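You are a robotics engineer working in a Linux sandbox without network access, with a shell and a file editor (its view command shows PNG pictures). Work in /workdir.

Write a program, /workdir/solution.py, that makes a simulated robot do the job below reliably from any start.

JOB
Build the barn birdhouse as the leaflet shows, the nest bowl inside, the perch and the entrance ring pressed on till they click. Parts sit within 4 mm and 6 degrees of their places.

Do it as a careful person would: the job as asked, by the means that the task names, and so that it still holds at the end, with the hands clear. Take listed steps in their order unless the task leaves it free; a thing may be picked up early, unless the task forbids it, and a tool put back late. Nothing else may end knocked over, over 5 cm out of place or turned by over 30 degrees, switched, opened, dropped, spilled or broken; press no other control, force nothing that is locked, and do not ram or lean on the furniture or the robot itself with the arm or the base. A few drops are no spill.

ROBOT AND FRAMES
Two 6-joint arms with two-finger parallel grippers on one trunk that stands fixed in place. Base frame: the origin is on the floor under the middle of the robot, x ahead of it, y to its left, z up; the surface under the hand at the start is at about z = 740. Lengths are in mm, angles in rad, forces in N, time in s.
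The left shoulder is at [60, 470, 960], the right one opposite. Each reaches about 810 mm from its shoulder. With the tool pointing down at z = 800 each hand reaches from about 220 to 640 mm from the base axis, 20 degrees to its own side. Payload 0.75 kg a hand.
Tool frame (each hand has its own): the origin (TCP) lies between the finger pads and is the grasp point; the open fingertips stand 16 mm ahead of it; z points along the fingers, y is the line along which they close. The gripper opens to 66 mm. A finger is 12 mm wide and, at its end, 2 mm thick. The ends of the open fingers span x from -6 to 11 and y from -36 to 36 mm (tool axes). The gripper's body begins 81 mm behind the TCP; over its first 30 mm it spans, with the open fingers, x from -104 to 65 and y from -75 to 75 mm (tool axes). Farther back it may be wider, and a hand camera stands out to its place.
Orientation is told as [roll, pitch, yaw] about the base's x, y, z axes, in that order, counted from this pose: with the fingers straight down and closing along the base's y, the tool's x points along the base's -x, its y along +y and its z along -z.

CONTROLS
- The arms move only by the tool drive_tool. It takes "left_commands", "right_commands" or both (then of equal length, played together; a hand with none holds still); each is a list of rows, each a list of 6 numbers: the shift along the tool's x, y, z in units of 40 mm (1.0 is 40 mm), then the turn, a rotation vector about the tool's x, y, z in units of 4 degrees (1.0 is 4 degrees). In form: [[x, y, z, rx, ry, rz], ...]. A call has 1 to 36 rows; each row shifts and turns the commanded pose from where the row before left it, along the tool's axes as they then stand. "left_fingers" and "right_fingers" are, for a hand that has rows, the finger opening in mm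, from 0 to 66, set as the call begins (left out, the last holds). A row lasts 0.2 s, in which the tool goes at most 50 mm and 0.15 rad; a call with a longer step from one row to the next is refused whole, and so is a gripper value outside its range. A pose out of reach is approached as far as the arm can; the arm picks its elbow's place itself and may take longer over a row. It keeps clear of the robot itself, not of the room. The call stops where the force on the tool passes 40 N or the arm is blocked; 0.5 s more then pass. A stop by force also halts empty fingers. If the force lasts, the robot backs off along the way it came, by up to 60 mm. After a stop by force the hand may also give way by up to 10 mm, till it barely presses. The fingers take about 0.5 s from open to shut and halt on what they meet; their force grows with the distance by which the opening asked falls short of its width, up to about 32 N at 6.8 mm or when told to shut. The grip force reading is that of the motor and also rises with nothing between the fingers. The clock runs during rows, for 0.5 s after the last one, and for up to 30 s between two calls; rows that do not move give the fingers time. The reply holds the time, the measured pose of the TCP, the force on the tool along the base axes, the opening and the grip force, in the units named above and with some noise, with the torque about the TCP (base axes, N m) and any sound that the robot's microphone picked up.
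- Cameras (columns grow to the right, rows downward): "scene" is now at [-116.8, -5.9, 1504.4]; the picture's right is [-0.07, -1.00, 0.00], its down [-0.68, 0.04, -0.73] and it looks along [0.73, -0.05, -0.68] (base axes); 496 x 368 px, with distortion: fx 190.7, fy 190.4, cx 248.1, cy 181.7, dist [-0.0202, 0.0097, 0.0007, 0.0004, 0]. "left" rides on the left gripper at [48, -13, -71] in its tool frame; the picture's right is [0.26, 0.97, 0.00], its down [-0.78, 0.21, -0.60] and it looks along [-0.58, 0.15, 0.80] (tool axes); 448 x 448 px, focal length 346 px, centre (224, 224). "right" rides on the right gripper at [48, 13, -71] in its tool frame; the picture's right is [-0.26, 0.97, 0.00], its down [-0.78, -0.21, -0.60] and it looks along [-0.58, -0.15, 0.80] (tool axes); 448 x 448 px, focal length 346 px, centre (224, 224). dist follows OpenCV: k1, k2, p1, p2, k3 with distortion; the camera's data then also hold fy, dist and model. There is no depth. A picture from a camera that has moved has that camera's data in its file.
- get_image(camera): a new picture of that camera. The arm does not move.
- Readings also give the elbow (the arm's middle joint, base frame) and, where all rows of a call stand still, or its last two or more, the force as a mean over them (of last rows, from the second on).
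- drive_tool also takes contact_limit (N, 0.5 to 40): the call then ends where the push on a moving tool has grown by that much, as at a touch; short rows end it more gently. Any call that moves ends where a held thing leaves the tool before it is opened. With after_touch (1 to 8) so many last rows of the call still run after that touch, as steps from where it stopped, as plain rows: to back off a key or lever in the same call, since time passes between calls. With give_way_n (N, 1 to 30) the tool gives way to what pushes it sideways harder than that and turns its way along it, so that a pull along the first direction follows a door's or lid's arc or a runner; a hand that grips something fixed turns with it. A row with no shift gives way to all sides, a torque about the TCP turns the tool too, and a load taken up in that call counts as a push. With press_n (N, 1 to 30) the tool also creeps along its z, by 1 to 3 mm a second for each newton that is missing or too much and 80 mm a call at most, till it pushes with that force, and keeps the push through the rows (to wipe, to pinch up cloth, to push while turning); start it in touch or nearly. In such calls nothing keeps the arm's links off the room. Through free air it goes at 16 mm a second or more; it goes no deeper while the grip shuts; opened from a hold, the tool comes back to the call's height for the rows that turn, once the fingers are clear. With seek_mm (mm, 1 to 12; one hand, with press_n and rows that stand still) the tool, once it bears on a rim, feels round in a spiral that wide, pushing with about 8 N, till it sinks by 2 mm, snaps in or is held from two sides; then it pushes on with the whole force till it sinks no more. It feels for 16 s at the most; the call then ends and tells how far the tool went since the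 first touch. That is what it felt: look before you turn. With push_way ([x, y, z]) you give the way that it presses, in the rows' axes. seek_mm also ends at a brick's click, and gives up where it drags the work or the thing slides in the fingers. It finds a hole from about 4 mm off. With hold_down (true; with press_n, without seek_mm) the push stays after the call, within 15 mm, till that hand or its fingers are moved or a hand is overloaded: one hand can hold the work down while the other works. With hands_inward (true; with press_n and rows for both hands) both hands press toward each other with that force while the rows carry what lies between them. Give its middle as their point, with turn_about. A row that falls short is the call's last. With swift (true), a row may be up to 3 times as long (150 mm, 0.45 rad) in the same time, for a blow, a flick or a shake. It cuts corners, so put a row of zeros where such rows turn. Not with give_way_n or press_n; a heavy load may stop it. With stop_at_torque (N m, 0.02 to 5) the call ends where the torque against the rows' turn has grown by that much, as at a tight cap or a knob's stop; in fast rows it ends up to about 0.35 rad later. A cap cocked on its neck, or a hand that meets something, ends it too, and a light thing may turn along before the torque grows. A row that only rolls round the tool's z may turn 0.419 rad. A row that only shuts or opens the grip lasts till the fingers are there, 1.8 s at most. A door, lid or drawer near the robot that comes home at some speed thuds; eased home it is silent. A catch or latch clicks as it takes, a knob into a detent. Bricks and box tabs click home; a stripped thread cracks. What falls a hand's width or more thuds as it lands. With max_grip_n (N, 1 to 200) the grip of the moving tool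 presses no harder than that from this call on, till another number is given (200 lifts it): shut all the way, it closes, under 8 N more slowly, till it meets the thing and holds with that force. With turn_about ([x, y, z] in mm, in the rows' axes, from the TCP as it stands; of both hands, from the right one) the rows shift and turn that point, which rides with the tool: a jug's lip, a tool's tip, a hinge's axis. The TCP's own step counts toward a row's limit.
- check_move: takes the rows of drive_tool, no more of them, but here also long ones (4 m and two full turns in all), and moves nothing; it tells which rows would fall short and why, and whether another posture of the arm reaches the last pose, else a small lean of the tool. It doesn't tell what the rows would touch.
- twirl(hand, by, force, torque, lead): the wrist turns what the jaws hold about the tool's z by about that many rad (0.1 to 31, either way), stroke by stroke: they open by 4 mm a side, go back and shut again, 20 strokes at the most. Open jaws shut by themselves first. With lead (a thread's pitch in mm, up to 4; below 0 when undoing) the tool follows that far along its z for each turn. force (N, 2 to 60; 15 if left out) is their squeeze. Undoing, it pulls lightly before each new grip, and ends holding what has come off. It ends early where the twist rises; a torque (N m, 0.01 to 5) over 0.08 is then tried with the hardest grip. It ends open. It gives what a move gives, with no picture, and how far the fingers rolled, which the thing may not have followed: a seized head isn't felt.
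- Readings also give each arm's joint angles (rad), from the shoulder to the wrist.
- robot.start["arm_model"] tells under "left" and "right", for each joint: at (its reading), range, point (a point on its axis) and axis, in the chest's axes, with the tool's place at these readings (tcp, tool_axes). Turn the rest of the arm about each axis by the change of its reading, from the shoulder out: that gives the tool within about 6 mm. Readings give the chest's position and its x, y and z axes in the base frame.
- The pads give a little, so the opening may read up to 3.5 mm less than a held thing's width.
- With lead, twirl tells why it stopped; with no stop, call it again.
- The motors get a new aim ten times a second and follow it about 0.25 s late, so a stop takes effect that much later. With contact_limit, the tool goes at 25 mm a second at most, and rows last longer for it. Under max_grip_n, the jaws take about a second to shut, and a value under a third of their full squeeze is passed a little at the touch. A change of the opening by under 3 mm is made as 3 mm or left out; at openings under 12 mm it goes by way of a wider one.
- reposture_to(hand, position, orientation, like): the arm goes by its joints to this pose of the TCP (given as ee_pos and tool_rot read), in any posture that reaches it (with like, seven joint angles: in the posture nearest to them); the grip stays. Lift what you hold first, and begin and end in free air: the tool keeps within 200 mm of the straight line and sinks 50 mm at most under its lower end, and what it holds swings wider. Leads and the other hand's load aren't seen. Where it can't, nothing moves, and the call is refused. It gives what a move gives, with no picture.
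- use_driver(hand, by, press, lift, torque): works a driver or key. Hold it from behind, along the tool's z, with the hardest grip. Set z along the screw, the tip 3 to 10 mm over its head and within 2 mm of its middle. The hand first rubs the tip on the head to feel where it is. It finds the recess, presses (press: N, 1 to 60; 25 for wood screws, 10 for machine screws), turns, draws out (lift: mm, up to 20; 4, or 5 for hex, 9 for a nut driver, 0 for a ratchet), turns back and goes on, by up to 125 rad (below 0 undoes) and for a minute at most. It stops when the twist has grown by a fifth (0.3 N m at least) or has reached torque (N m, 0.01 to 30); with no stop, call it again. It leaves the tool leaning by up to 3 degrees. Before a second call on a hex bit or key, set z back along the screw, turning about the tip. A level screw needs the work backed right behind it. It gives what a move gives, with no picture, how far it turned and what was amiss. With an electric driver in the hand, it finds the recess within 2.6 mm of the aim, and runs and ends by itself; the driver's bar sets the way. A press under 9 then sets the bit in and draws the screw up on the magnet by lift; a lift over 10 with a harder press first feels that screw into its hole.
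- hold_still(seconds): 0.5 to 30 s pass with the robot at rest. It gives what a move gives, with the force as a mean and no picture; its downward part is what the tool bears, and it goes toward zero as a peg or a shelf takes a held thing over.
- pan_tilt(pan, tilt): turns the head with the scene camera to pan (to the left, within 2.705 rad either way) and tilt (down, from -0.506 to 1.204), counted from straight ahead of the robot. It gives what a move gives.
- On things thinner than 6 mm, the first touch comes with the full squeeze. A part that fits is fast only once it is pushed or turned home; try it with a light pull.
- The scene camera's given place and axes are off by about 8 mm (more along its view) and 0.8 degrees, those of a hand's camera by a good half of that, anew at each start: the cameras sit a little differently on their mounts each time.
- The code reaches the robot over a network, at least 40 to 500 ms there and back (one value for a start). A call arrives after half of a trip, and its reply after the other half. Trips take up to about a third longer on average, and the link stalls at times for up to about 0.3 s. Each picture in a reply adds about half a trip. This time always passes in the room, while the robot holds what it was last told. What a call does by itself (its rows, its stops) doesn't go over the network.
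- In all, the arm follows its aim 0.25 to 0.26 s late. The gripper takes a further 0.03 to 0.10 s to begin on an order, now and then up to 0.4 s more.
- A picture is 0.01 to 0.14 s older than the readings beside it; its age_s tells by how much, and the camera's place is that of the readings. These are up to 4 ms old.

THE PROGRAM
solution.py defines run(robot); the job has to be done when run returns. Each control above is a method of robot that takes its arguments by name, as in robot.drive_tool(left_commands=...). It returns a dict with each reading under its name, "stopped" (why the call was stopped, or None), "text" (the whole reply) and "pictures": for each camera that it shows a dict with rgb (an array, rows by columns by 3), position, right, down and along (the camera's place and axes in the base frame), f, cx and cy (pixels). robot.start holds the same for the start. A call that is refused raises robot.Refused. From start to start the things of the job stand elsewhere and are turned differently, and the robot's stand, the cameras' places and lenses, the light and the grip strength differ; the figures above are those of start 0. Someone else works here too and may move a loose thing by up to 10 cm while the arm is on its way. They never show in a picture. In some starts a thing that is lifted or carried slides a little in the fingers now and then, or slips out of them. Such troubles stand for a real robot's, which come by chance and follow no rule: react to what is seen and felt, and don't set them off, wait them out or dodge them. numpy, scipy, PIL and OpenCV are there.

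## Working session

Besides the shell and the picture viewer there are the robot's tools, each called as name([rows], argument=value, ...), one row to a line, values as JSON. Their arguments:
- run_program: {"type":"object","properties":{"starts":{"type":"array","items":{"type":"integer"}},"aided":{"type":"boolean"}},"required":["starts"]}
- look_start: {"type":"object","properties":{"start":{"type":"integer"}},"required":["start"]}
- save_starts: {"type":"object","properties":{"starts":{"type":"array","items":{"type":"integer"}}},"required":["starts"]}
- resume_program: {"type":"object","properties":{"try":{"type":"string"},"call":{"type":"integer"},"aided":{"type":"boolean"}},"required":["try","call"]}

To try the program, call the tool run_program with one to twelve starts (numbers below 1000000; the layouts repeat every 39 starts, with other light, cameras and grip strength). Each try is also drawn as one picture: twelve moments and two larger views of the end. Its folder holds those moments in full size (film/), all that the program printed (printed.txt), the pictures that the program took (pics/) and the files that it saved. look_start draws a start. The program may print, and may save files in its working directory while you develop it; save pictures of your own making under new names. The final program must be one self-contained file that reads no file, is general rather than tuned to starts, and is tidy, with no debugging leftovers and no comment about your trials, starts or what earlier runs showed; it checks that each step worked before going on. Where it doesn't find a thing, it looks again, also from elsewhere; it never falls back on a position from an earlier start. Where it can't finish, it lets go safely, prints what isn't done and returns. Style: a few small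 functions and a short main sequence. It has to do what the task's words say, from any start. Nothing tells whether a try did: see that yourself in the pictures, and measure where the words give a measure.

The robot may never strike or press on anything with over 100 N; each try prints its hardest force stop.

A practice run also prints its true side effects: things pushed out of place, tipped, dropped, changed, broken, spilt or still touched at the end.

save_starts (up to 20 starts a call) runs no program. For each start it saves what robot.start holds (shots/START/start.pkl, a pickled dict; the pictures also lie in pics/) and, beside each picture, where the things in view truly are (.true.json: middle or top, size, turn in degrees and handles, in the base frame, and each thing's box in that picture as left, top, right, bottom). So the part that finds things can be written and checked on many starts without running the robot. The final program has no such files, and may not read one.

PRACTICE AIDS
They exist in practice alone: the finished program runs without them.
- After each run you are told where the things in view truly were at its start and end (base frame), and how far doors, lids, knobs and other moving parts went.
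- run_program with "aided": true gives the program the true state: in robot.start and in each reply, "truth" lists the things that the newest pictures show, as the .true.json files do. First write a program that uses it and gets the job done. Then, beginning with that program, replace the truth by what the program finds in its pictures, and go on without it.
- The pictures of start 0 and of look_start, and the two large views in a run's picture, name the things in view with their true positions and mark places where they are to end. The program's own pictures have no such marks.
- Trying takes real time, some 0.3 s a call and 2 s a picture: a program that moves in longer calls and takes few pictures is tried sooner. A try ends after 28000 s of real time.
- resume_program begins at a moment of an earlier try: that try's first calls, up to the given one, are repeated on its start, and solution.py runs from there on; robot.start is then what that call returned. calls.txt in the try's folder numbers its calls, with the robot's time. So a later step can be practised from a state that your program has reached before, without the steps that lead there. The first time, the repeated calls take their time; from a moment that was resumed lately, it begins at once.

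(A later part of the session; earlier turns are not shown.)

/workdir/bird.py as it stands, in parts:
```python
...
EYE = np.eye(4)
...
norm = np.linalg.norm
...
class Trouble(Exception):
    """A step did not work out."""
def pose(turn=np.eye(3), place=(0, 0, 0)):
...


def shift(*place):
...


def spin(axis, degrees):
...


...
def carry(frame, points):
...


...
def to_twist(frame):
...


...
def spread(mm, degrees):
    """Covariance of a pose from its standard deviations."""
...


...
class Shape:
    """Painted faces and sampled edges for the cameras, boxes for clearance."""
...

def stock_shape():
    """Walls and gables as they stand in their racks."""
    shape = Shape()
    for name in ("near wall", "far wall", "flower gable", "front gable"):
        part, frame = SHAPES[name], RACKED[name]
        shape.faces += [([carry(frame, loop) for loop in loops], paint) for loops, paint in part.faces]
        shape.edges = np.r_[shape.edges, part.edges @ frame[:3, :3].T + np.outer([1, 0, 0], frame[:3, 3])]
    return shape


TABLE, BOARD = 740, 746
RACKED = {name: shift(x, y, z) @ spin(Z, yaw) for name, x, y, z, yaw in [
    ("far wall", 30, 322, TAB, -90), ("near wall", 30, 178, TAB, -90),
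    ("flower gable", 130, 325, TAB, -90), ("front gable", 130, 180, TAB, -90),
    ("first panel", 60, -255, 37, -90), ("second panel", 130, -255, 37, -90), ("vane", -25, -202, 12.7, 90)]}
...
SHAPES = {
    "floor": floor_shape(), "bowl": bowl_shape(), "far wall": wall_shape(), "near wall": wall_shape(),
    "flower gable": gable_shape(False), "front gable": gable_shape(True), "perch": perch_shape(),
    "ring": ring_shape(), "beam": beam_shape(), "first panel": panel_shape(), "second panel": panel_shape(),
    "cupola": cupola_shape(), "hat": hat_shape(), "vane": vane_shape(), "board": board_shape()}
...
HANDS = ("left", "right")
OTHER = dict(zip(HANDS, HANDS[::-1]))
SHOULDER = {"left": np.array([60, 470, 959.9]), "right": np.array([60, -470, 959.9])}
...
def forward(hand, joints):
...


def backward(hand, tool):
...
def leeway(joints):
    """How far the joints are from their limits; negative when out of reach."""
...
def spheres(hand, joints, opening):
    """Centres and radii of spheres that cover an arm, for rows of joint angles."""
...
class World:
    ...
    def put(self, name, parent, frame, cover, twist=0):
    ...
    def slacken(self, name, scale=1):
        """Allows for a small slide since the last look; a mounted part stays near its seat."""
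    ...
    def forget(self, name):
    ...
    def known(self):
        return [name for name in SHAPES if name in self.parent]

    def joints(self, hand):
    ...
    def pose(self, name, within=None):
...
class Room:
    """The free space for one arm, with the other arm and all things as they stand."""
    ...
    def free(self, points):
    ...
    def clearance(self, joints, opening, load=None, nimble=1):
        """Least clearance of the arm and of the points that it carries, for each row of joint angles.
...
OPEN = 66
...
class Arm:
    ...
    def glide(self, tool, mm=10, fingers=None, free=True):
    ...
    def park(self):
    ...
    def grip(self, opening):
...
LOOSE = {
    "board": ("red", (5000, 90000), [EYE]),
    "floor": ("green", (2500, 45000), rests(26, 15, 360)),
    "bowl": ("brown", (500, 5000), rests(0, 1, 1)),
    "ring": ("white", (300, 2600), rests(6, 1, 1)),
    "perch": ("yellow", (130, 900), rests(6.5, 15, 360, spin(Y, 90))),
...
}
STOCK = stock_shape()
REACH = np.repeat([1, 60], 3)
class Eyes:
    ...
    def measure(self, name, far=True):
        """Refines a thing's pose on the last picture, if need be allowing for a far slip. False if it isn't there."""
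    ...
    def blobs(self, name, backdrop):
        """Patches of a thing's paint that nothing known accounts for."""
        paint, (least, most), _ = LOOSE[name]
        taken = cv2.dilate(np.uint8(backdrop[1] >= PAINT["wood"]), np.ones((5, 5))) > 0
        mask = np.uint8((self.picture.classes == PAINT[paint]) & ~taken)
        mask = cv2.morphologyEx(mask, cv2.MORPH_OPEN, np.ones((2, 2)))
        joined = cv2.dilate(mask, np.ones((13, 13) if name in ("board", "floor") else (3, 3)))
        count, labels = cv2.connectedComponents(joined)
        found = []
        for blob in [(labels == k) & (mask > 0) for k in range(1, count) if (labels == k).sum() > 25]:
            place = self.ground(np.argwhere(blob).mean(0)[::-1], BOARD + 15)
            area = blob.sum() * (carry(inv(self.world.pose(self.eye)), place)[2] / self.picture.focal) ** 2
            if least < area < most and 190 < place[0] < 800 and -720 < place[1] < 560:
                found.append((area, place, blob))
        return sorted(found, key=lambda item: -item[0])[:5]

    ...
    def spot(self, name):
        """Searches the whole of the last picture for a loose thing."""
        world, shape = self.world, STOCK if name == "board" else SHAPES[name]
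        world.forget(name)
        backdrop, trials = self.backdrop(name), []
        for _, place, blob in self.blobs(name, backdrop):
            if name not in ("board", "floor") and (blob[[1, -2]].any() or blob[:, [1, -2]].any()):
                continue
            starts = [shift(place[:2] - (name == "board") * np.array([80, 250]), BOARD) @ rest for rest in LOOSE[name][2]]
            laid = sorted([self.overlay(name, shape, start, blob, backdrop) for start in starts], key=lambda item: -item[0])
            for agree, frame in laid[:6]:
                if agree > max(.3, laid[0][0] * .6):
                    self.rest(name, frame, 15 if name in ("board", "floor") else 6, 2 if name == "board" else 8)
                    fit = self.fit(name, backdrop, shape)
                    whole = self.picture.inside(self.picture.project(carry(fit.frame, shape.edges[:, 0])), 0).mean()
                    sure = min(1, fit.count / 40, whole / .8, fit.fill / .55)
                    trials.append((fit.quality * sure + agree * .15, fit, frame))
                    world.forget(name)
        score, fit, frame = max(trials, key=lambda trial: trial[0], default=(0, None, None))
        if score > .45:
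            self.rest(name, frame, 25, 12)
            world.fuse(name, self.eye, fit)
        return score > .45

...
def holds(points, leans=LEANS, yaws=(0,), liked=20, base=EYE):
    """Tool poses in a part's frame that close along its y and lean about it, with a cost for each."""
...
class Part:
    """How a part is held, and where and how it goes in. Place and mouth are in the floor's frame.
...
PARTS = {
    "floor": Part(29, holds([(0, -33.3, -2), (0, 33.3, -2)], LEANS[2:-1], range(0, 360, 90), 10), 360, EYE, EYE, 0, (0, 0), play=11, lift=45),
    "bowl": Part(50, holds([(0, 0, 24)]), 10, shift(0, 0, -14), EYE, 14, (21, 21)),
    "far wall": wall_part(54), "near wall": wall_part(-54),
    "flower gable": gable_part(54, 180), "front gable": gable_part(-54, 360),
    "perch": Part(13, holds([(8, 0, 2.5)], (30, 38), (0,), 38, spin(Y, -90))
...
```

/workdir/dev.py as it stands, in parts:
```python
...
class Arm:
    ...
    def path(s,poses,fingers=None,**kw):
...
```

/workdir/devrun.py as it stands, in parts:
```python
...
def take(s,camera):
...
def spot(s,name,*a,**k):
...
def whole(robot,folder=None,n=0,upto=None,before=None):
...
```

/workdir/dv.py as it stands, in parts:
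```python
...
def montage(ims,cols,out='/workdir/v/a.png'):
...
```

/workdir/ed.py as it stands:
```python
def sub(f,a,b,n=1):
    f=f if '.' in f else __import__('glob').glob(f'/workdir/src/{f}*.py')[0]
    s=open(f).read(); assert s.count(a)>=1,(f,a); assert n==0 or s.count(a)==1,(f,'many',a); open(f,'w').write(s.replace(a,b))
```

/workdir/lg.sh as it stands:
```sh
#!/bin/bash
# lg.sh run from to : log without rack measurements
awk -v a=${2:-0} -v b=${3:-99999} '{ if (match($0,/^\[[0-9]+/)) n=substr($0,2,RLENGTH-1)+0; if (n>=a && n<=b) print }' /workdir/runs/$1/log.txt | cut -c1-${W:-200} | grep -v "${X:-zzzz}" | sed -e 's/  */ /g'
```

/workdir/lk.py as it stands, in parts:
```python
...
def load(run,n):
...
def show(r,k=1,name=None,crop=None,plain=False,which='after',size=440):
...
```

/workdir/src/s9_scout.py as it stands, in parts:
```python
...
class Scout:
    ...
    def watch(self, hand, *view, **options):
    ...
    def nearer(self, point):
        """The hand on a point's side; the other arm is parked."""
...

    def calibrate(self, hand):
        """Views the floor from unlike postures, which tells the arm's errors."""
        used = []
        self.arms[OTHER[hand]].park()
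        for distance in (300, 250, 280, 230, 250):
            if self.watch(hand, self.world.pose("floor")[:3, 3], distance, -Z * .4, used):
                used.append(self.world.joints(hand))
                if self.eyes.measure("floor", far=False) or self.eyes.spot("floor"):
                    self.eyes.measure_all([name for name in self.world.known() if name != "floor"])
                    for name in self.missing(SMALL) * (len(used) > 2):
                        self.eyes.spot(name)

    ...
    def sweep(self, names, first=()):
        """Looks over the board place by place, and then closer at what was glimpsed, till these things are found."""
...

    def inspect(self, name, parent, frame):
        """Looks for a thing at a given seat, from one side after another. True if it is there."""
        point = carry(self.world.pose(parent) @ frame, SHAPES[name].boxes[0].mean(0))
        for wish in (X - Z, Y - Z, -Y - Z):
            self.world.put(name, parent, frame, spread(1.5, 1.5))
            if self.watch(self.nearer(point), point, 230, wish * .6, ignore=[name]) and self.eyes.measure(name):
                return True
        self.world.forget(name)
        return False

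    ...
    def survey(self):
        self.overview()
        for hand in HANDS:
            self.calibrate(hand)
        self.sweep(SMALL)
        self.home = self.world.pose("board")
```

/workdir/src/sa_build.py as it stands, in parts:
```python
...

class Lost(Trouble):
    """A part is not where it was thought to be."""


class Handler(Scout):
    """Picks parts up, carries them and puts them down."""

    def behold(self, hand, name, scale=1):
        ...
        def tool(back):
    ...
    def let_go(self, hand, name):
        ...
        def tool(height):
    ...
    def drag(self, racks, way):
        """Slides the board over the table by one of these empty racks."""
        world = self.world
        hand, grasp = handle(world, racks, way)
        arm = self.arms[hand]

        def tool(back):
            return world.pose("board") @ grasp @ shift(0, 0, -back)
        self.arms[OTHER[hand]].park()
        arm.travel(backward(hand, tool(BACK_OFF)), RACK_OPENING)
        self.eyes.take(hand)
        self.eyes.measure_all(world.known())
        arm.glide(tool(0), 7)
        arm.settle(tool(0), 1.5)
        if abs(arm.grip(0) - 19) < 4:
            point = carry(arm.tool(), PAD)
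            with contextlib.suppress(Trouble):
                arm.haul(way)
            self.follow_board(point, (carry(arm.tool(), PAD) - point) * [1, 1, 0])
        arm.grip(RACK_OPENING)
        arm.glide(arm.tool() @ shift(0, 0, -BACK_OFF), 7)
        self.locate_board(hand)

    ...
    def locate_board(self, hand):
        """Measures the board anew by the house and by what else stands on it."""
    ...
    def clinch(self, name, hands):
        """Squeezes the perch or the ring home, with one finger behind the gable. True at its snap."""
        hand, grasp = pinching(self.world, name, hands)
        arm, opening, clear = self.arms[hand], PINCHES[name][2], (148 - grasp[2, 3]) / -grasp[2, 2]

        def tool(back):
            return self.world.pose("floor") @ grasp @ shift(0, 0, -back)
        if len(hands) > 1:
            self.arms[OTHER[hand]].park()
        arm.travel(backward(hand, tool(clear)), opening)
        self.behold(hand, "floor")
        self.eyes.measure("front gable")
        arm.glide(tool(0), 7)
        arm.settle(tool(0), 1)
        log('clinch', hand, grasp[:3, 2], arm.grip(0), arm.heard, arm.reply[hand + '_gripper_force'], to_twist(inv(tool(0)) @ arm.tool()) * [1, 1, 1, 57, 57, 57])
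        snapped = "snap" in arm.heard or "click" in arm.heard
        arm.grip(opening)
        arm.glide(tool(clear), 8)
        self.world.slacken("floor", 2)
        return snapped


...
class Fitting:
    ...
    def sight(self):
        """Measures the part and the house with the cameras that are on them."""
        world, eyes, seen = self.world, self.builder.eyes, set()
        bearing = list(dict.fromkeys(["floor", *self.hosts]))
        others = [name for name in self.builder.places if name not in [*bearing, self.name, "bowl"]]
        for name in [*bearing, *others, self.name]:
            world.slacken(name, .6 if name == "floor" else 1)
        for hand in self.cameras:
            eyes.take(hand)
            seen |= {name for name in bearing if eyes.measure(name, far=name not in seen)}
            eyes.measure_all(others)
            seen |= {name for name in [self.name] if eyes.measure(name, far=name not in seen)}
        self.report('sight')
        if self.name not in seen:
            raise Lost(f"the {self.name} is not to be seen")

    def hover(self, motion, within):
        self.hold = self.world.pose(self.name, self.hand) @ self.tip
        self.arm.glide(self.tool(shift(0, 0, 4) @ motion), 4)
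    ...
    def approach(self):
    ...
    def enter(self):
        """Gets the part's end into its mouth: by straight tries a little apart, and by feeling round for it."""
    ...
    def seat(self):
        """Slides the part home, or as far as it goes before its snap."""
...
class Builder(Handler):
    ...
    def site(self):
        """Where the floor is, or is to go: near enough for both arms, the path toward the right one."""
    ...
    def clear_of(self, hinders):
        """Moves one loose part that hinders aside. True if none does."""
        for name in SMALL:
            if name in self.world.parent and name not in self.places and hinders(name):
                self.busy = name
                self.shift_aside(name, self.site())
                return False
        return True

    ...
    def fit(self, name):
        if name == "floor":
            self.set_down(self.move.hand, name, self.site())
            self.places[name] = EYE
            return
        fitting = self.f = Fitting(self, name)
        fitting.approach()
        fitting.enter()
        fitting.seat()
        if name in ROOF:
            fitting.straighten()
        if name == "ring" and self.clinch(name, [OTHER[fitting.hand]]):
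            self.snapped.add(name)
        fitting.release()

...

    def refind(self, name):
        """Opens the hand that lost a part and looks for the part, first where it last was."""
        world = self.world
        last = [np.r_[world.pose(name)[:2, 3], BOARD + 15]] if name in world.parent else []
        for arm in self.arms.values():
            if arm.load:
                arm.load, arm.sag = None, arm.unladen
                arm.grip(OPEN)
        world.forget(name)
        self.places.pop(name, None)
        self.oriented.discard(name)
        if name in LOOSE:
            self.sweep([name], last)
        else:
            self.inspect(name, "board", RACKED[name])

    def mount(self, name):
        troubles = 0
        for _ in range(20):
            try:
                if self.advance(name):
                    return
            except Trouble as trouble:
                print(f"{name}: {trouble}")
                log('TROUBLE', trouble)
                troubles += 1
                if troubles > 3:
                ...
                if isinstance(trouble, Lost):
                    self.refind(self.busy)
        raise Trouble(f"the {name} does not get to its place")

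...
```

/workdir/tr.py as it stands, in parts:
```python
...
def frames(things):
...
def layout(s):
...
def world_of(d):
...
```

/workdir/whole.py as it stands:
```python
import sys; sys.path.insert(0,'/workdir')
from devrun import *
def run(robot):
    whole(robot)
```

```bash
cd /workdir; cat tr.py | head -40; cat > t9.py <<'E'
from tr import *
d=layout(16); w=world_of(d); b=d['board']; print(b[:3,3])
for n in SMALL+('floor',): print(n,(inv(b)@d[n])[:3,3].round(0))
name='bowl'; part=PARTS[name]; site=shift(b[0,3]-98,12,772); w.put('floor',None,site,0)
import itertools
res=[]
for hand in HANDS:
  room=Room(w,hand,[name],PARK[OTHER[hand]])
  for lean in range(-60,71,10):
   for yaw in range(0,360,10):
    T=d[name]@spin(Z,yaw)@pose(DOWN,(0,0,24))@spin(Y,lean)@shift(-PAD)
    j=backward(hand,[T,T@shift(0,0,-45),shift(0,0,30)@T])
    if leeway(j).min()>0:
      c,rad=spheres(hand,j,66); dd=room.free(c)-rad; i=np.unravel_index(dd.argmin(),dd.shape)
      res.append((dd.min().round(1),hand,lean,yaw,round(leeway(j).min(),2),T[:3,2].round(2),int(i[0]),carry(inv(forward(hand,j[i[0]])),c[i]).round(0)))
for r in sorted(res,key=lambda r:-r[0])[:8]: print(*r)
E
python t9.py; ls shots/16/pics
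```

```text
"""truth layouts as frames"""
from dv import *
ab={'birdhouse floor':'floor','nest bowl':'bowl','ridge beam':'beam','wooden cupola':'cupola','cupola roof':'hat','entrance ring':'ring','wooden perch':'perch','birdhouse project board':'board'}
def frames(things):
    out={}
    for x in things:
        n=ab.get(x['name']); c=np.array(x['centre']); R=spin(Z,x['yaw'])
        if n=='board': out[n]=shift(c[:2],746)@spin(Z,x['yaw']+90)
        elif n=='floor': out[n]=shift(c)@R@shift(0,10,13)
        elif n=='perch': out[n]=shift(c[:2],752.5)@R@spin(X,90)
        elif n=='beam': out[n]=shift(c)@R@(spin(Y,90) if x['tilt']>45 else EYE)@shift(0,0,-15.5)
        elif n: out[n]=shift(c)@R@shift(0,0,{'bowl':-17,'cupola':-17.5,'hat':-11.75,'ring':0}[n])
    return out
def layout(s):
    d={}
    for c in ('scene','left','right'): d.update(frames(json.load(open(f'/workdir/shots/{s%39}/pics/000_{c}.true.json'))['things']))
    for n,f in RACKED.items(): d[n]=d['board']@f
    return d
def world_of(d):
    w=World()
    for h in HANDS: w.read[h]=PARK[h]; w.opening[h]=66
    for n,f in d.items(): w.put(n,None,f,spread(1,1))
    return w
[450. -20. 746.]
beam [ -4. 182.   4.]
bowl [135.  57.   0.]
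hat [-147.  242.    0.]
ring [ -97. -276.    6.]
cupola [-138.  345.   -0.]
perch [-109. -365.    6.]
floor [-20.   0.  26.]
18.8 right -50 130 0.01 [ 0.64  0.42 -0.64] 0 [  9. -33.  16.]
18.8 right -50 150 0.0 [ 0.46  0.61 -0.64] 0 [  9. -33.  16.]
7.3 right -60 160 0.0 [ 0.39  0.77 -0.5 ] 0 [ 52. -14. -78.]
-0.7 left -40 80 0.13 [ 0.61 -0.19 -0.77] 0 [-32.  73. -70.]
-3.6 left -40 90 0.07 [ 0.64 -0.08 -0.77] 1 [ 10.  62. -88.]
-4.7 left -60 100 0.01 [ 0.86  0.05 -0.5 ] 0 [ 10.  62. -88.]
-4.7 left -50 100 0.02 [ 0.76  0.04 -0.64] 1 [ 10.  62. -88.]
-6.6 left 40 260 0.14 [ 0.61 -0.19 -0.77] 1 [-12. -37. -88.]
000_left.json
000_left.png
000_left.true.json
000_right.json
000_right.png
000_right.true.json
000_scene.json
000_scene.png
000_scene.true.json
```

```bash
cd /workdir; cat > t9.py <<'E'
from tr import *
d=layout(16); w=world_of(d); b=d['board']
name='bowl'; part=PARTS[name]; site=shift(b[0,3]-98,12,772); w.put('floor',None,site,0)
res=[]
for hand in HANDS:
  room=Room(w,hand,[name],PARK[OTHER[hand]])
  for z in (24,28):
   for lean in list(range(-65,-25,5))+list(range(25,50,5)):
    for yaw in range(0,360,5):
     T=d[name]@spin(Z,yaw)@pose(DOWN,(0,0,z))@spin(Y,lean)@shift(-PAD)
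     j=backward(hand,[T,T@shift(0,0,-45),shift(0,0,30)@T])
     if leeway(j).min()>0:
      c=room.clearance(j,66,nimble=3).min()
      res.append((round(min(c,leeway(j).min()*80),1),c.round(1),hand,z,lean,yaw,leeway(j).round(2),T[:3,2].round(2),j[leeway(j).argmin()].round(2)))
for r in sorted(res,key=lambda r:-r[0])[:8]: print(*r)
E
python t9.py
```

```text
2.6 2.6 left 28 35 270 [0.06 0.22 0.11] [ 0.57 -0.07 -0.82] [-0.8   1.31  0.58  0.52  0.82  2.19]
2.5 2.5 right 28 -65 155 [0.03 0.15 0.06] [ 0.48  0.77 -0.42] [ 0.68  1.34  0.81  1.95  0.32 -2.11]
2.5 20.0 right 28 -55 155 [0.03 0.03 0.09] [ 0.43  0.69 -0.57] [ 0.7   1.34  0.69  0.98  0.31 -1.15]
2.3 11.3 right 28 -60 125 [0.03 0.1  0.08] [ 0.76  0.41 -0.5 ] [ 0.86  1.34  0.74 -1.45  0.32  1.63]
2.3 11.3 right 28 -60 155 [0.03 0.06 0.03] [ 0.46  0.73 -0.5 ] [ 0.69  1.33  0.76  1.49  0.28 -1.65]
2.2 7.3 right 24 -60 155 [0.03 0.06 0.03] [ 0.46  0.73 -0.5 ] [ 0.69  1.34  0.76  1.5   0.28 -1.67]
1.8 2.5 right 28 -65 125 [0.02 0.17 0.09] [ 0.8   0.43 -0.42] [ 0.86  1.35  0.79 -1.86  0.35  2.04]
1.7 16.0 right 24 -55 155 [0.02 0.03 0.08] [ 0.43  0.69 -0.57] [ 0.7   1.35  0.69  1.    0.31 -1.16]
```

```bash
cd /workdir; python - <<'E'
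from ed import sub
sub('s8','"bowl": Part(50, holds([(0, 0, 24)]), 10,','"bowl": Part(52, holds([(0, 0, 24)]) + holds([(0, 0, 28)], (-60, -55, 35), liked=0), 10,')
# composite shapes and floor relocation
sub('s2','''def stock_shape():
    """Walls and gables as they stand in their racks."""
    shape = Shape()
    for name in ("near wall", "far wall", "flower gable", "front gable"):
        part, frame = SHAPES[name], RACKED[name]
''','''def joined(frames):
    """One shape of several parts at these poses."""
    shape = Shape()
    for name, frame in frames.items():
        part = SHAPES[name]
''')
sub('s7','STOCK = stock_shape()','STOCK = joined({name: RACKED[name] for name in RACKED if "wall" in name or "gable" in name})')
sub('s7','joined = cv2.dilate(mask','merged = cv2.dilate(mask')
sub('s7','cv2.connectedComponents(joined)','cv2.connectedComponents(merged)')
sub('s5','''        return [name for name in SHAPES if name in self.parent]
''','''        return [name for name in SHAPES if name in self.parent and self.parent[name] in (None, *HANDS, *self.parent)]
''')
sub('s7','''        world, shape = self.world, STOCK if name == "board" else SHAPES[name]
        world.forget(name)
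''','''        world = self.world
        mounted = {part: world.base[part] for part, holder in world.parent.items() if holder == name}
        shape = STOCK if name == "board" else joined({name: EYE, **mounted})
        world.forget(name)
''')
sub('sa','''class Lost(Trouble):
    """A part is not where it was thought to be."""
''','''class Lost(Trouble):
    """A part is not where it was thought to be."""

    def __init__(self, name):
        super().__init__(f"the {name} is not where it was")
        self.name = name
''')
import re
s=open('src/sa_build.py').read()
s=re.sub(r'raise Lost\(f"the \{([a-z.]+)\}[^"]*"\)',r'raise Lost(\1)',s)
s=s.replace("                self.busy = name\n","").replace("        self.busy = name\n","").replace("self.refind(self.busy)","self.refind(trouble.name)")
open('src/sa_build.py','w').write(s)
sub('sa','''        if self.name not in seen:
            raise Lost(self.name)
''','''        if self.name not in seen:
            raise Lost(self.name)
        if not seen & set(bearing):
            raise Lost("floor")
''')
sub('sa','''        self.behold(hand, "floor")
        self.eyes.measure("front gable")
''','''        if not self.behold(hand, "floor") | self.eyes.measure("front gable"):
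            raise Lost("floor")
''')
s=open('src/sa_build.py').read()
a=s.index('    def refind('); b=s.index('    def mount(')
s=s[:a]+'''    def refind(self, name):
        """Looks for a lost part, first where it last was. A hand that thought to hold it opens."""
        world = self.world
        last = [np.r_[world.pose(name)[:2, 3], BOARD + 15]] if name in world.parent else []
        for arm in self.arms.values():
            if arm.load == name:
                arm.load, arm.sag = None, arm.unladen
                arm.grip(OPEN)
            elif arm.load:
                arm.glide(shift(0, 0, 30) @ arm.tool(), 6)
        world.forget(name)
        self.oriented.discard(name)
        if name != "floor":
            self.places.pop(name, None)
        if name in LOOSE:
            self.sweep([name], last)
        else:
            self.inspect(name, "board", RACKED[name])

'''+s[b:]
open('src/sa_build.py','w').write(s)
E
grep -n "Lost(" src/sa_build.py; python build.py; python plan39.py 16 3 7 11; sed -n '/def post/,/def overview/p' src/s9_scout.py
```

```text
4:class Lost(Trouble):
29:                raise Lost(name)
54:            raise Lost(name)
78:            raise Lost(name)
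138:            raise Lost("floor")
198:            raise Lost(self.name)
200:            raise Lost("floor")
377:            raise Lost(name)
16 bowl 2l first 3r secon 4r 1s
3 [beam -4 12l (420,155,60)] bowl 4r front 2l first 3r secon 4r 2s
7 [hat -37 10l (420,130,-90)] bowl 3r front 2l [perch 7r (580,-395,-60)] first 3r secon 4r 5s
11 bowl 4r flowe 4l first 3r secon 4r 1s
    def post(self, hand, point, distance, wish, unlike=(), ignore=()):
        """Turns a hand's camera on a point. False where the arm can't get a view."""
        for joints in itertools.islice(vantages(self.world, hand, point, distance, wish, unlike, ignore), 3):
            with contextlib.suppress(Trouble):
                self.arms[hand].travel(joints, OPEN)
                return True
        return False

    def watch(self, hand, *view, **options):
        if self.post(hand, *view, **options):
            self.eyes.take(hand)
            return True
        return False

    def nearer(self, point):
        """The hand on a point's side; the other arm is parked."""
        hand = "left" if point[1] > 0 else "right"
        self.arms[OTHER[hand]].park()
        return hand

    def overview(self):
```

```bash
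cd /workdir; python - <<'E'
from ed import sub
s=open('src/s9_scout.py').read()
a=s.index('    def nearer('); b=s.index('    def calibrate(')
s=s[:a]+'''    def nearer(self, point):
        """The hand on a point's side, or else the empty one; the other arm is parked."""
        hand = min(HANDS, key=lambda hand: (bool(self.arms[hand].load), norm(point - SHOULDER[hand])))
        self.arms[OTHER[hand]].park()
        return hand

    def overview(self, names):
        """Finds large things with the head's camera."""
        for arm in self.arms.values():
            arm.park()
        for pan, tilt in ((0, .9), (-.25, .8), (.25, 1)):
            self.robot.pan_tilt(pan=pan, tilt=tilt)
            self.eyes.take("scene")
            if all(self.eyes.spot(name) for name in names):
                return
        raise Trouble(f"the {' or the '.join(names)} is not in sight")

'''+s[b:]
open('src/s9_scout.py','w').write(s)
sub('s9','''        self.overview()
''','''        self.overview(["board", "floor"])
        for name, frame in RACKED.items():
            self.world.put(name, "board", frame, spread(.8, 1))
''')
sub('s9','''    def inspect(self, name, parent, frame):''','''    def regard(self, hand, name):
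        """Measures a part that the other hand holds. True if it is seen."""
        frame = self.world.pose(name) @ shift(SHAPES[name].boxes[0].mean(0))
        for wish in (frame[:3, 1], -frame[:3, 1], -Z):
            if self.watch(hand, frame[:3, 3], 220, wish, ignore=[name]):
                self.world.slacken(name, 2)
                if self.eyes.measure(name):
                    return True
        return False

    def inspect(self, name, parent, frame):''')
s=open('src/sa_build.py').read()
a=s.index('    def refind('); b=s.index('    def mount(')
s=s[:a]+'''    def refind(self, name):
        """Looks for a lost part: in the fingers, where it last was, and then all over the board."""
        world = self.world
        for hand, arm in self.arms.items():
            if arm.load == name:
                if world.opening[hand] > 3 and self.regard(OTHER[hand], name):
                    return
                self.let_go(hand, name)
        if name == "floor":
            self.overview([name])
            return self.locate_board(self.nearer(world.pose(name)[:3, 3]))
        last = [world.pose(name)[:3, 3]] if name in world.parent else []
        world.forget(name)
        self.oriented.discard(name)
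        place = self.places.pop(name, PARTS[name].place)
        if last and norm(last[0] - (self.site() @ place)[:3, 3]) < 40 and self.inspect(name, "floor", place):
            self.places[name] = place
        elif name in LOOSE:
            self.sweep([name], [np.r_[point[:2], BOARD + 15] for point in last])
        else:
            self.inspect(name, "board", RACKED[name])

'''+s[b:]
open('src/sa_build.py','w').write(s)
sub('sa','''        fitting.approach()
        fitting.enter()
        fitting.seat()
''','''        fitting.approach()
        try:
            fitting.enter()
            fitting.seat()
        except Trouble:
            fitting.arm.glide(fitting.tool(shift(0, 0, 24)), 4)
            raise
''')
E
python build.py; cat > solution.py <<'E'
import sys; sys.path.insert(0,'/workdir')
from devrun import *
def run(robot):
    whole(robot,'027_start0',255)
E
cat runs/027_start0/calls.txt | sed -n 255p | cut -c1-100
```

```text
255 576.0 s get_image
```

```bash
cd /workdir; cp whole.py solution.py
```

```text
(no output)
```

run_program(starts=[3,1])

```text
start 3: the program ran to its end; ended at 1204 s after 523 calls; force stops 0; side effects: none; picture: runs/028_start3/film.png
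truly, at the start (base frame, mm): birdhouse floor middle [394.0, -40.0, 759.0], turned -171.0 degrees; nest bowl middle [648.0, -60.0, 763.0], turned -109.0 degrees; front gable middle [625.0, 160.0, 820.0], turned -90.0 degrees; flower gable middle [630.0, 305.0, 820.0], turned -90.0 degrees; window wall middle [530.0, 302.0, 804.0], turned -90.0 degrees; roof panel middle [630.0, -275.0, 783.0], turned -22.0 degrees; window wall middle [530.0, 158.0, 804.0], turned -90.0 degrees; roof panel middle [560.0, -275.0, 783.0], turned -22.0 degrees; ridge beam middle [438.0, 161.0, 765.0], turned 22.0 degrees; cupola roof middle [422.0, 281.0, 758.0], turned -93.0 degrees; rooster vane middle [475.0, -221.0, 772.0], turned -90.0 degrees; entrance ring middle [481.0, -305.0, 752.0], turned -138.0 degrees; birdhouse project board middle [500.0, -20.0, 749.0], turned -90.0 degrees
truly, at the end (base frame, mm): birdhouse floor middle [404.0, 1.0, 759.0], turned 0.0 degrees; nest bowl middle [404.0, 12.0, 775.0], turned -135.0 degrees; front gable middle [403.0, -47.0, 833.0], turned 0.0 degrees; flower gable middle [404.0, 65.0, 833.0], turned 0.0 degrees; window wall middle [458.0, 11.0, 817.0], turned -90.0 degrees; roof panel middle [630.0, -275.0, 783.0], turned -2.0 degrees; window wall middle [350.0, 11.0, 817.0], turned -90.0 degrees; roof panel middle [447.0, 11.0, 890.0], turned 0.0 degrees; ridge beam middle [404.0, 12.0, 910.0], turned 0.0 degrees; wooden cupola middle [591.0, 314.0, 763.0], turned 113.0 degrees; cupola roof middle [422.0, 281.0, 758.0], turned -93.0 degrees; rooster vane middle [475.0, -221.0, 772.0], turned -90.0 degrees; entrance ring middle [403.0, -53.0, 860.0], turned 0.0 degrees; wooden perch middle [403.0, -65.0, 818.0], turned 180.0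 degrees
perch: the perch is not where it was
second panel: the floor is not to be seen
second panel: the floor is not to be seen
second panel: the floor is not to be seen
second panel: the floor is not to be seen
FAILED Trouble('the floor is not to be seen')

start 1: the program ran to its end; ended at 819 s after 351 calls; force stops 0; side effects: none; picture: runs/028_start1/film.png
truly, at the start (base frame, mm): birdhouse floor middle [391.0, -113.0, 759.0], turned -89.0 degrees; nest bowl middle [360.0, -252.0, 763.0], turned -179.0 degrees; front gable middle [577.0, 55.0, 820.0], turned -89.0 degrees; flower gable middle [580.0, 200.0, 820.0], turned -89.0 degrees; window wall middle [480.0, 196.0, 804.0], turned -89.0 degrees; roof panel middle [586.0, -380.0, 783.0], turned -91.0 degrees; window wall middle [481.0, 52.0, 804.0], turned -89.0 degrees; roof panel middle [516.0, -380.0, 783.0], turned -91.0 degrees; ridge beam middle [345.0, 137.0, 765.0], turned -93.0 degrees; wooden cupola middle [407.0, 204.0, 763.0], turned -10.0 degrees; cupola roof middle [299.0, 193.0, 758.0], turned 134.0 degrees; rooster vane middle [430.0, -328.0, 772.0], turned -89.0 degrees; entrance ring middle [320.0, -333.0, 752.0], turned 151.0 degrees; wooden perch middle [477.0, -453.0, 752.0], turned 133.0 degrees; birdhouse project board middle [453.0, -126.0, 749.0], turned -89.0 degrees
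truly, at the end (base frame, mm): birdhouse floor middle [356.0, -1.0, 759.0], turned 1.0 degrees; nest bowl middle [357.0, 9.0, 775.0], turned 69.0 degrees; front gable middle [357.0, -53.0, 833.0], turned 1.0 degrees; flower gable middle [356.0, 63.0, 833.0], turned 1.0 degrees; window wall middle [410.0, 10.0, 817.0], turned -89.0 degrees; roof panel middle [586.0, -380.0, 783.0], turned -14.0 degrees; window wall middle [302.0, 8.0, 817.0], turned -89.0 degrees; roof panel middle [516.0, -380.0, 783.0], turned -14.0 degrees; ridge beam middle [346.0, 137.0, 765.0], turned -93.0 degrees; wooden cupola middle [407.0, 204.0, 763.0], turned -10.0 degrees; cupola roof middle [299.0, 193.0, 758.0], turned 134.0 degrees; rooster vane middle [430.0, -328.0, 772.0], turned -89.0 degrees; entrance ring middle [357.0, -61.0, 859.0], turned -178.0 degrees; wooden perch middle [357.0, -70.0, 817.0], turned 2.0 degrees
floor: the way to the floor is blocked
ring: the ring did not click
ring: the ring did not click
ring: the ring did not click
ring: the ring did not click
FAILED Trouble('the ring did not click')
```

```bash
cd /workdir; python pushes.py 028_start3 028_start1; cat > ev.sh <<'E'
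#!/bin/bash
# ev.sh run from to: events only
X='\] \+[lrs] \|settle\|sight\|hover\|slide\|in hand\|checkpoint\|^ \|^Trace' ./lg.sh $1 ${2:-0} ${3:-9999} | cut -c1-${C:-120}
E
chmod +x ev.sh; ./ev.sh 028_start3 200; ./ev.sh 028_start1 40 80;  ./ev.sh 028_start1 230
```

```text
start3 bowl  | H(-0.2,0.1)>(-0.8,-0.3)4.7 12.9
start3 far wall  | H(0.3,-0.4)>(0.2,0.4)3.7 11.7
start3 near wall  | H(0.1,0.1)>(0.2,0.5)1.1 4.8 12.4
start3 flower gable  | H(-0.5,-0.0)>(0.4,0.5)2.2 12.3
start3 front gable  | H(0.1,0.1)>(0.8,-0.2)-0.1 5.3 9.9 12.2
start3 perch  | H(0.6,0.4)>(0.2,0.1)0.5 4.4 6.6
start3 ring  | H(0.5,2.6)>(0.2,0.7)3.7
start3 beam  | H(-0.4,0.5)>(1.1,-0.8)-0.8 | H(-0.3,-0.3)>(-0.5,-0.5)-0.5 | H(-0.2,0.8)>(0.1,0.4)-0.1 | H(-0.5,-0.7)>(0.2,-1.4)0.2 1.9 8.7
start3 first panel  | H(-0.2,0.1)>(1.1,-0.1)1.1 | H(-0.2,0.3)>(1.1,-0.1)2.8 8.7
start1 bowl  | H(-0.3,-0.5)>(-0.3,-0.0)1.9 12.4
start1 far wall  | H(-0.1,-0.1)>(0.4,1.2)5.0 12.6
start1 near wall  | H(0.1,0.3)>(0.2,0.4)1.5 12.5
start1 flower gable  | H(-0.1,-0.0)>(0.1,0.4)4.5 12.8
start1 front gable  | H(0.2,-0.0)>(0.3,0.1)4.3 11.0
start1 perch  | H(0.1,0.0)>(0.4,0.2)0.3 6.4
start1 ring  | H(0.4,1.9)>(0.9,1.7)-2.2 2.5
[202 491s] gripped flower gable 7.2 [ 0.99 0.52 -0.16 -0.16 0.01 0.04]
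[227 542s] off flower gable 0.6 0.3
[227 542s] plan front gable left 2.9 z [ 0.77 -0. -0.64]
[237 571s] gripped front gable 7.3 [ 1.05 0.01 -0.53 -0.12 -0.23 -0.19]
[271 646s] off front gable 0.3 0.1
[275 663s] orient perch -0.7773747465640772 3.0442338 4.0123763
[275 663s] plan perch right -0.3 z [ 0.15 -0.55 -0.82]
[275 663s] relay perch right 6.668666483454734 [ 579.99 -393.32 750.17]
[286 691s] gripped perch 11.6 [ 1.12 -0.47 -0.21 0.09 0.36 0.01]
[293 709s] set down [-0.76 -1.31 -0.46 -0.13 0.27 0.1 ]
[296 713s] plan perch right 8.8 z [ 0.67 0. -0.74]
[299 725s] TROUBLE the perch is not where it was
[303 741s] orient perch -0.8930218718706588 4.245304 4.256407
[303 741s] plan perch right 2.6 z [ 0.76 -0.2 -0.62]
[316 767s] gripped perch 11.6 [ 1.31 3.4 -1. -0.39 0.22 0.23]
[339 810s] off perch 2.5 4.9
[339 810s] pinching (7.0, 0, 'right')
[348 839s] !! drive_tool None snap time: 839.3 | left_ee_pos: [256.3, 423.3, 1063.2] | left_tool_rot: [0.01, -0.232, -0.
[348 839s] clinch right [ 0.26 -0. -0.97] 43.0 snap 33.1 [ 0.24 -0.06 0.1 0.19 0.38 -0.21]
[350 844s] off perch 2.5 4.9
[350 844s] plan ring right 10.4 z [ 0.24 0.24 -0.94]
[358 861s] gripped ring 46.8 [-0.78 1.38 0.96 -0.47 -0.1 -0.03]
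[371 891s] pinching (np.float64(-1.031515024297517), 0, 'left')
[378 910s] !! drive_tool None snap time: 910.3 | left_ee_pos: [386.9, -54.2, 890.6] | left_tool_rot: [-0.003, -0.632, -0
[378 910s] clinch left [ 0.57 0. -0.82] 19.2 snap 33.3 [-0.66 0.61 -0.3 0.04 -0.26 -0.1 ]
[383 918s] off ring 0.9 0.2
[383 918s] plan beam left 8.7 z [-0. -0.34 -0.94]
[391 943s] gripped beam 12.9 [ 1.32 0.08 -0.34 0.12 0.09 0.26]
[445 1036s] lean -0.4 [np.float64(54.2), np.float64(-55.2)]
[449 1043s] off beam 1.1 0.8
[449 1043s] plan first panel right 2.3 z [-0.77 0. -0.64]
[457 1063s] gripped first panel 6.8 [ 0.29 -0.21 0.59 0.28 0.31 0.23]
[488 1117s] lean -0.4 [np.float64(54.2), np.float64(-54.5)]
[492 1124s] off first panel 1.4 0.4
[492 1124s] plan second panel right 2.2 z [-0.77 0. -0.64]
[500 1152s] TROUBLE the floor is not to be seen
[500 1152s] plan second panel right 2.2 z [-0.77 0. -0.64]
[507 1166s] TROUBLE the floor is not to be seen
[507 1166s] plan second panel right 2.2 z [-0.77 0. -0.64]
[515 1182s] TROUBLE the floor is not to be seen
[515 1182s] plan second panel right 2.2 z [-0.77 0. -0.64]
[522 1196s] TROUBLE the floor is not to be seen
[522 1196s] Traceback (most recent call last):
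bird.Trouble: the floor is not to be seen

[47 171s] entered [ 0.28 -1.37 -4.87 0.15 0.19 -0.3 ]
[49 175s] TROUBLE the way to the floor is blocked
[49 175s] plan floor right 10.4 z [ 0.17 -0. -0.98]
[56 187s] entered [-0.6 -0.68 -1.74 0.06 -0.14 0.07]
[57 188s] gripped floor 27.0 [-0.58 0.12 -1.43 0.04 -0.14 0.13]
[64 207s] set down [ 0.89 0.15 0.48 -0.08 -0.38 0.15]
[67 211s] plan bowl right 10.4 z [-0.3 -0.17 -0.94]
[74 228s] gripped bowl 51.9 [ 0.13 0.93 0.25 -0.04 -0.4 -0.24]
[231 534s] orient perch -0.7957429665888324 3.0773327 4.0346694
[231 534s] plan perch right -0.1 z [ 0.67 0. -0.74]
[231 534s] relay perch right 5.613771765701505 [ 461.66 -474.41 754.67]
[240 570s] gripped perch 11.6 [ 0.08 -0.96 0.69 0.78 -0.42 0.02]
[247 585s] set down [ 0.5 -0.77 -1.59 0.01 0.27 0.03]
[250 589s] plan perch right 5.9 z [ 0.79 0. -0.62]
[257 606s] gripped perch 11.6 [-0.99 -0.68 -0.81 0.08 0.13 -0.09]
[277 648s] off perch 2.1 0.4
[277 648s] pinching (7.0, 1, 'right')
[286 676s] !! drive_tool None snap time: 676.3 | left_ee_pos: [245.5, 418.6, 1060.3] | left_tool_rot: [-0.049, -0.187, -
[286 676s] clinch right [ 0.26 -0. -0.97] 42.9 snap 32.7 [ 0.05 1.06 -0.8 0.2 0.24 0.04]
[288 681s] off perch 2.2 0.4
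[288 681s] plan ring right 9.3 z [ 0. 0. -1.]
[296 699s] gripped ring 46.7 [-1.15 0.84 0.13 -0.11 -0.13 -0.14]
[310 730s] pinching (np.float64(3.3325169380332023), 1, 'left')
[315 744s] clinch left [ 0.42 0. -0.91] 7.4 33.3 [ -4.35 0.15 -11.58 0.24 -0.69 0.17]
[320 751s] off ring 2.8 1.1
[320 751s] pinching (8.0, 31, 'right')
[326 773s] clinch right [ 0. 0. -1.] 19.4 33.1 [ 0.73 0.51 0.53 -0.08 0.13 -0.06]
[328 776s] TROUBLE the ring did not click
[328 776s] off ring 3.7 1.1
[328 776s] pinching (8.0, 31, 'right')
[333 783s] clinch right [ 0. 0. -1.] 19.4 33.3 [ 0.29 0.26 0.46 0.64 0.62 -0.15]
[335 788s] TROUBLE the ring did not click
[335 788s] off ring 3.8 1.1
[335 788s] pinching (8.0, 31, 'right')
[340 795s] clinch right [ 0. 0. -1.] 19.4 33.3 [ 0.67 -0.42 -0.95 0.53 0.48 -0.02]
[342 798s] TROUBLE the ring did not click
[342 798s] off ring 3.9 1.2
[342 798s] pinching (8.0, 31, 'right')
[347 805s] clinch right [ 0. 0. -1.] 19.4 32.5 [-0.2 0.26 0.95 0.42 0.27 0.01]
[349 809s] TROUBLE the ring did not click
[349 809s] Traceback (most recent call last):
bird.Trouble: the ring did not click
```

```bash
cd /workdir; X='wall\|flower\|floor' ./lg.sh 028_start1 298 333 | cut -c1-130; ls runs/028_start1/look_03* | sed 's/.*look_//' | tr '\n' ' '; awk '$1>=310 && $1<=328' runs/028_start1/moves.txt | cut -c1-90
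```

```text
[298 701s] r ring: ok q0.58 f0.56 n237 s0.7 d1.2/0.2
[298 701s] in hand ring 46.7 [ 1.03 0.51 0.06 0.1 -0.11 0.04]
[300 709s] r front gable: ok q0.65 f0.74 n285 s0.8 d0.5/0.2
[300 709s] r perch: ok q0.54 f0.74 n84 s1.8 d0.9/1.1
[300 709s] r ring: ok q0.60 f0.56 n236 s0.1 d0.1/0.1
[300 709s] sight [-1.37 -1.28 23.63 0.3 0.84 -0.8 ] -23.9
[302 713s] settle 1 [-0.24 -1.45 -0.2 -0.48 -0.07 -0.45] -1.5
[302 713s] hover [-0.24 -1.45 5.8 -0.48 -0.07 -0.45] -5.9
[303 713s] r front gable: ok q0.57 f0.71 n181 s0.7 d0.5/0.2
[303 713s] r perch: ok q0.59 f0.78 n73 s0.4 d0.3/0.2
[303 713s] r ring: ok q0.60 f0.60 n234 s0.1 d0.0/0.1
[303 713s] sight [-0.45 -1.52 5.45 -0.44 -0.25 -0.51] -5.6
[305 718s] settle 1 [-0.37 -1.71 0.17 -0.1 0.06 -0.15] 3.5
[306 720s] settle 1 [ 0.44 -0.2 -0.55 0.23 0.07 0.15] 4.7
[306 720s] hover [ 0.44 1.89 2.85 -7.72 0.08 0.15] -4.7
[307 724s] slide [ 0.83 2.64 -4.21 -1.13 0.26 0.18] 3.9
[308 724s] r front gable: ok q0.54 f0.67 n317 s3.6 d1.0/3.3
[308 724s] r perch: ok q0.67 f0.81 n53 s6.2 d2.9/2.7
[308 724s] r ring: ok q0.56 f0.61 n236 s0.0 d0.0/0.0
[308 724s] sight [0.95 1.66 1.61 2.03 0.38 0.09] -2.2
[309 730s] slide [ 0.46 -0.02 -1.47 -0.09 -0.05 0.11] 1.4
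[310 730s] r front gable: ok q0.60 f0.67 n358 s1.5 d0.6/0.8
[310 730s] r perch: ok q0.63 f0.82 n50 s0.9 d0.4/0.4
[310 730s] r ring: ok q0.60 f0.60 n204 s0.7 d0.1/1.3
[310 730s] sight [-0.51 -0.03 -3.2 -1.98 0.78 0.31] 2.5
[310 730s] pinching (np.float64(3.3325169380332023), 1, 'left')
[312 739s] l front gable: ok q0.45 f0.47 n244 s1.7 d1.1/0.2
[314 742s] settle 0 [-1.97 7.5 23.66 1.88 1.08 -0.16] -32.3
[315 744s] clinch left [ 0.42 0. -0.91] 7.4 33.3 [ -4.35 0.15 -11.58 0.24 -0.69 0.17]
[320 751s] r front gable: ok q0.59 f0.70 n251 s1.7 d1.6/1.4
[320 751s] r perch: ok q0.63 f0.78 n99 s2.7 d2.1/1.4
[320 751s] r ring: ok q0.63 f0.80 n217 s2.4 d2.7/1.9
[320 751s] sight [-0.19 -0.47 -2.3 -0.08 -1.01 -0.01] 2.0
[320 751s] off ring 2.8 1.1
[320 751s] pinching (8.0, 31, 'right')
[323 767s] r front gable: ok q0.46 f0.49 n331 s2.7 d0.6/0.6
[325 771s] settle 1 [ 0.64 -0.54 -0.54 -0.19 -0.12 -0.05] 1.4
[326 773s] clinch right [ 0. 0. -1.] 19.4 33.1 [ 0.73 0.51 0.53 -0.08 0.13 -0.06]
[328 776s] TROUBLE the ring did not click
[328 776s] off ring 3.7 1.1
[328 776s] pinching (8.0, 31, 'right')
[330 778s] r front gable: ok q0.47 f0.48 n318 s1.7 d0.3/0.3
[332 782s] settle 1 [ 0.37 -0.57 0.06 0.52 -0.5 0.04] -10.6
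[333 783s] clinch right [ 0. 0. -1.] 19.4 33.3 [ 0.29 0.26 0.46 0.64 0.62 -0.15]
0300.pkl 0303.pkl 0308.pkl 0310.pkl 0312.pkl 0320.pkl 0323.pkl 0330.pkl 0337.pkl 0344.pkl 311 738.6 drive_tool left 33 [336.4 -45.1 915.7] F [-5. 13. -0.] w 42.4 q [-1.208, 0.999, 
313 741.3 drive_tool left 6 [341.3 -49.5 910.2] F [-13.  16.  18.] w 40.7 q [-1.205, 1.01,
314 742.5 drive_tool left 2 [341.9 -50.8 909.5] F [-10.   3.  28.] w 40.3 q [-1.204, 1.007
315 744.1 drive_tool left 4 [349.1 -43.4 899.7] F [-3.  7.  7.] w 7.4 q [-1.189, 1.021, 0.
316 745.6 drive_tool left 4 [355.1 -36.1 901.9] F [-9. 15. 18.] w 38.4 q [-1.178, 1.018, 0
317 747.4 drive_tool left 5 [346.  -34.5 904.5] F [-3. 11. -2.] w 40.7 q [-1.189, 1.018, 0
318 748.9 drive_tool right 4 [362.1 -73.3 865.7] F [ 2. -3. -2.] w 65.7 q [0.573, 0.897, 1
319 751.3 drive_tool right 8 [ 358.6 -116.8  866.6] F [ 6.  4. -7.] w 65.9 q [0.468, 0.86,
321 760.2 drive_tool left 34 [ 249.4  417.9 1055.5] F [ 6. -2.  2.] w 41.4 q [-0.227, -0.4
322 766.8 drive_tool right 28 [358.4 -58.  920.1] F [-4. -6. -1.] w 42.0 q [0.955, 0.784, 
324 769.3 drive_tool right 6 [355.7 -58.5 889.5] F [1. 2. 3.] w 42.0 q [0.955, 0.817, 1.02
325 771.1 drive_tool right 5 [356.5 -57.2 889.8] F [3. 4. 1.] w 42.0 q [0.955, 0.818, 1.02
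326 772.6 drive_tool right 4 [356.6 -57.2 889.8] F [2. 3. 1.] w 19.4 q [0.954, 0.817, 1.02
327 774.2 drive_tool right 4 [357.  -57.6 889.8] F [-2. -2.  0.] w 42.4 q [0.955, 0.817, 1
328 776.0 drive_tool right 5 [356.4 -58.5 912. ] F [-1. -1. -5.] w 42.4 q [0.954, 0.807, 0
```

```bash
cd /workdir; python lk.py 028_start1 308 310 312 320 323 344 c=3; grep -i "heard\|click\|snap" runs/028_start1/calls.txt | head
```

```text
(no output)
```

View /workdir/v/a.png

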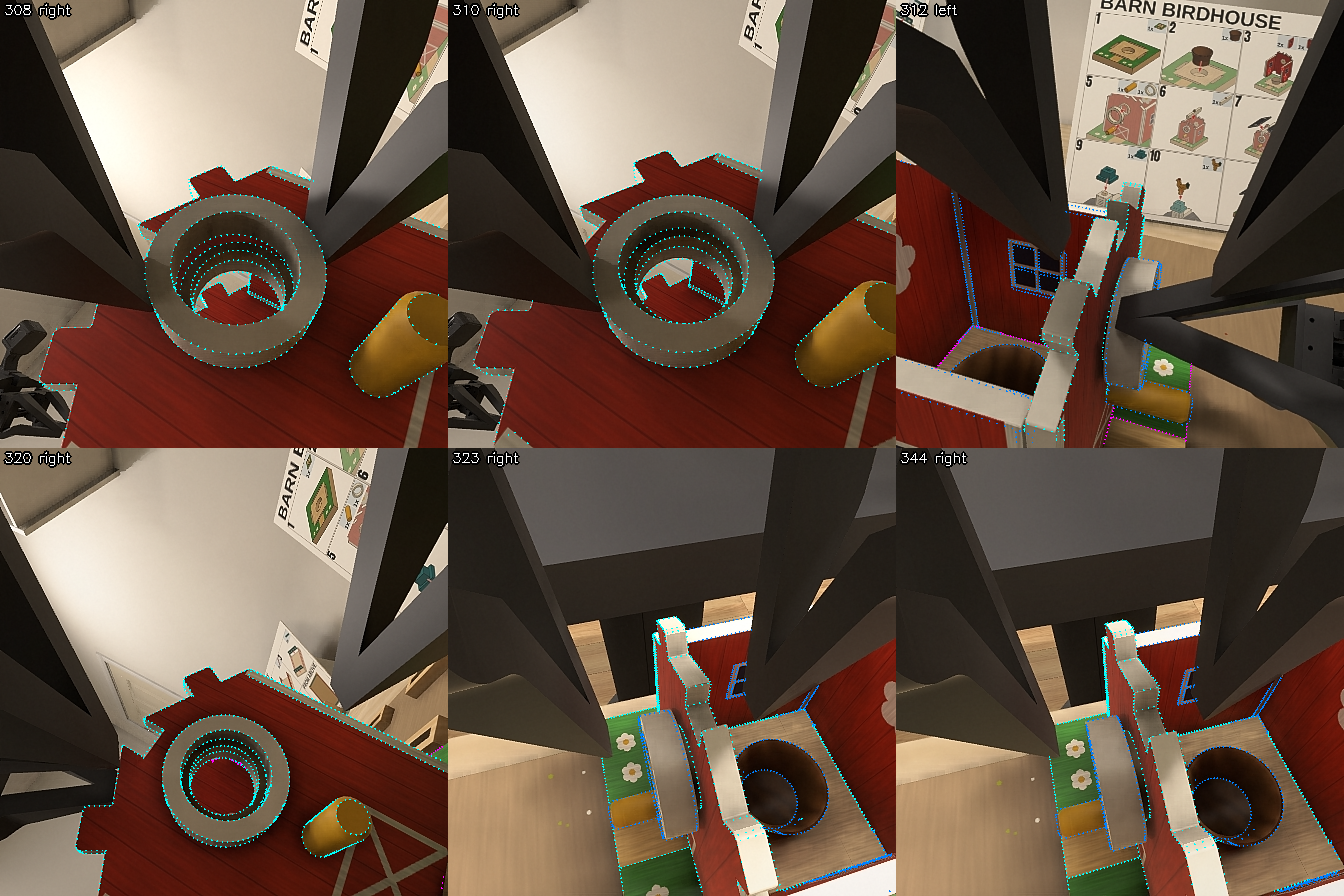

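```bash
cd /workdir; cat > t9.py <<'E'
from lk import *
ims=[]
for n in (323,330,337,344):
    r=load('028_start1',n); e=r['eyes']; e.world=w=r['after']
    for k in ('front gable','ring','perch'): w.slacken(k,2)
    ok=[e.measure(k) for k in ('front gable','ring','perch')]
    home=inv(PARTS['front gable'].place)@w.base['ring']
    print(n,ok,e.last.quality,to_twist(inv(home)@w.pose('ring','front gable'))*[1,1,1,57,57,57],to_twist(inv(w.base['front gable'])@w.pose('front gable','floor'))*[1,1,1,57,57,57], (inv(w.base['ring'])[:3,2]).round(2))
    r['fits']=[('ring',w.pose('ring',e.eye),1,1)]
    ims.append(show(r,name='ring',plain=n in (323,337)))
montage(ims,4)
E
python t9.py
```

```text
323 [np.True_, np.True_, np.True_] 0.6315676685006284 [-0.07  0.07  2.69 -0.51 -0.85 -0.4 ] [-0.28 -0.24 -0.35 -0.09 -0.2  -0.04] [0.26 0.97 0.  ]
330 [np.True_, np.True_, np.True_] 0.6551000267996727 [-0.07  0.15  2.88 -0.31  0.04 -0.32] [-0.19 -0.01 -0.58  0.02 -0.21 -0.26] [0.26 0.97 0.  ]
337 [np.True_, np.True_, np.True_] 0.6281511652849932 [ 0.49  0.46  3.43 -0.06  0.18 -0.4 ] [-0.33 -0.21 -0.44  0.01 -0.14 -0.21] [0.26 0.97 0.  ]
344 [np.True_, np.True_, np.True_] 0.6586113105811376 [ 0.83  1.31  3.59  0.02  0.56 -0.14] [ 0.24  0.41 -0.88  0.29 -0.5  -0.53] [0.26 0.97 0.  ]
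```

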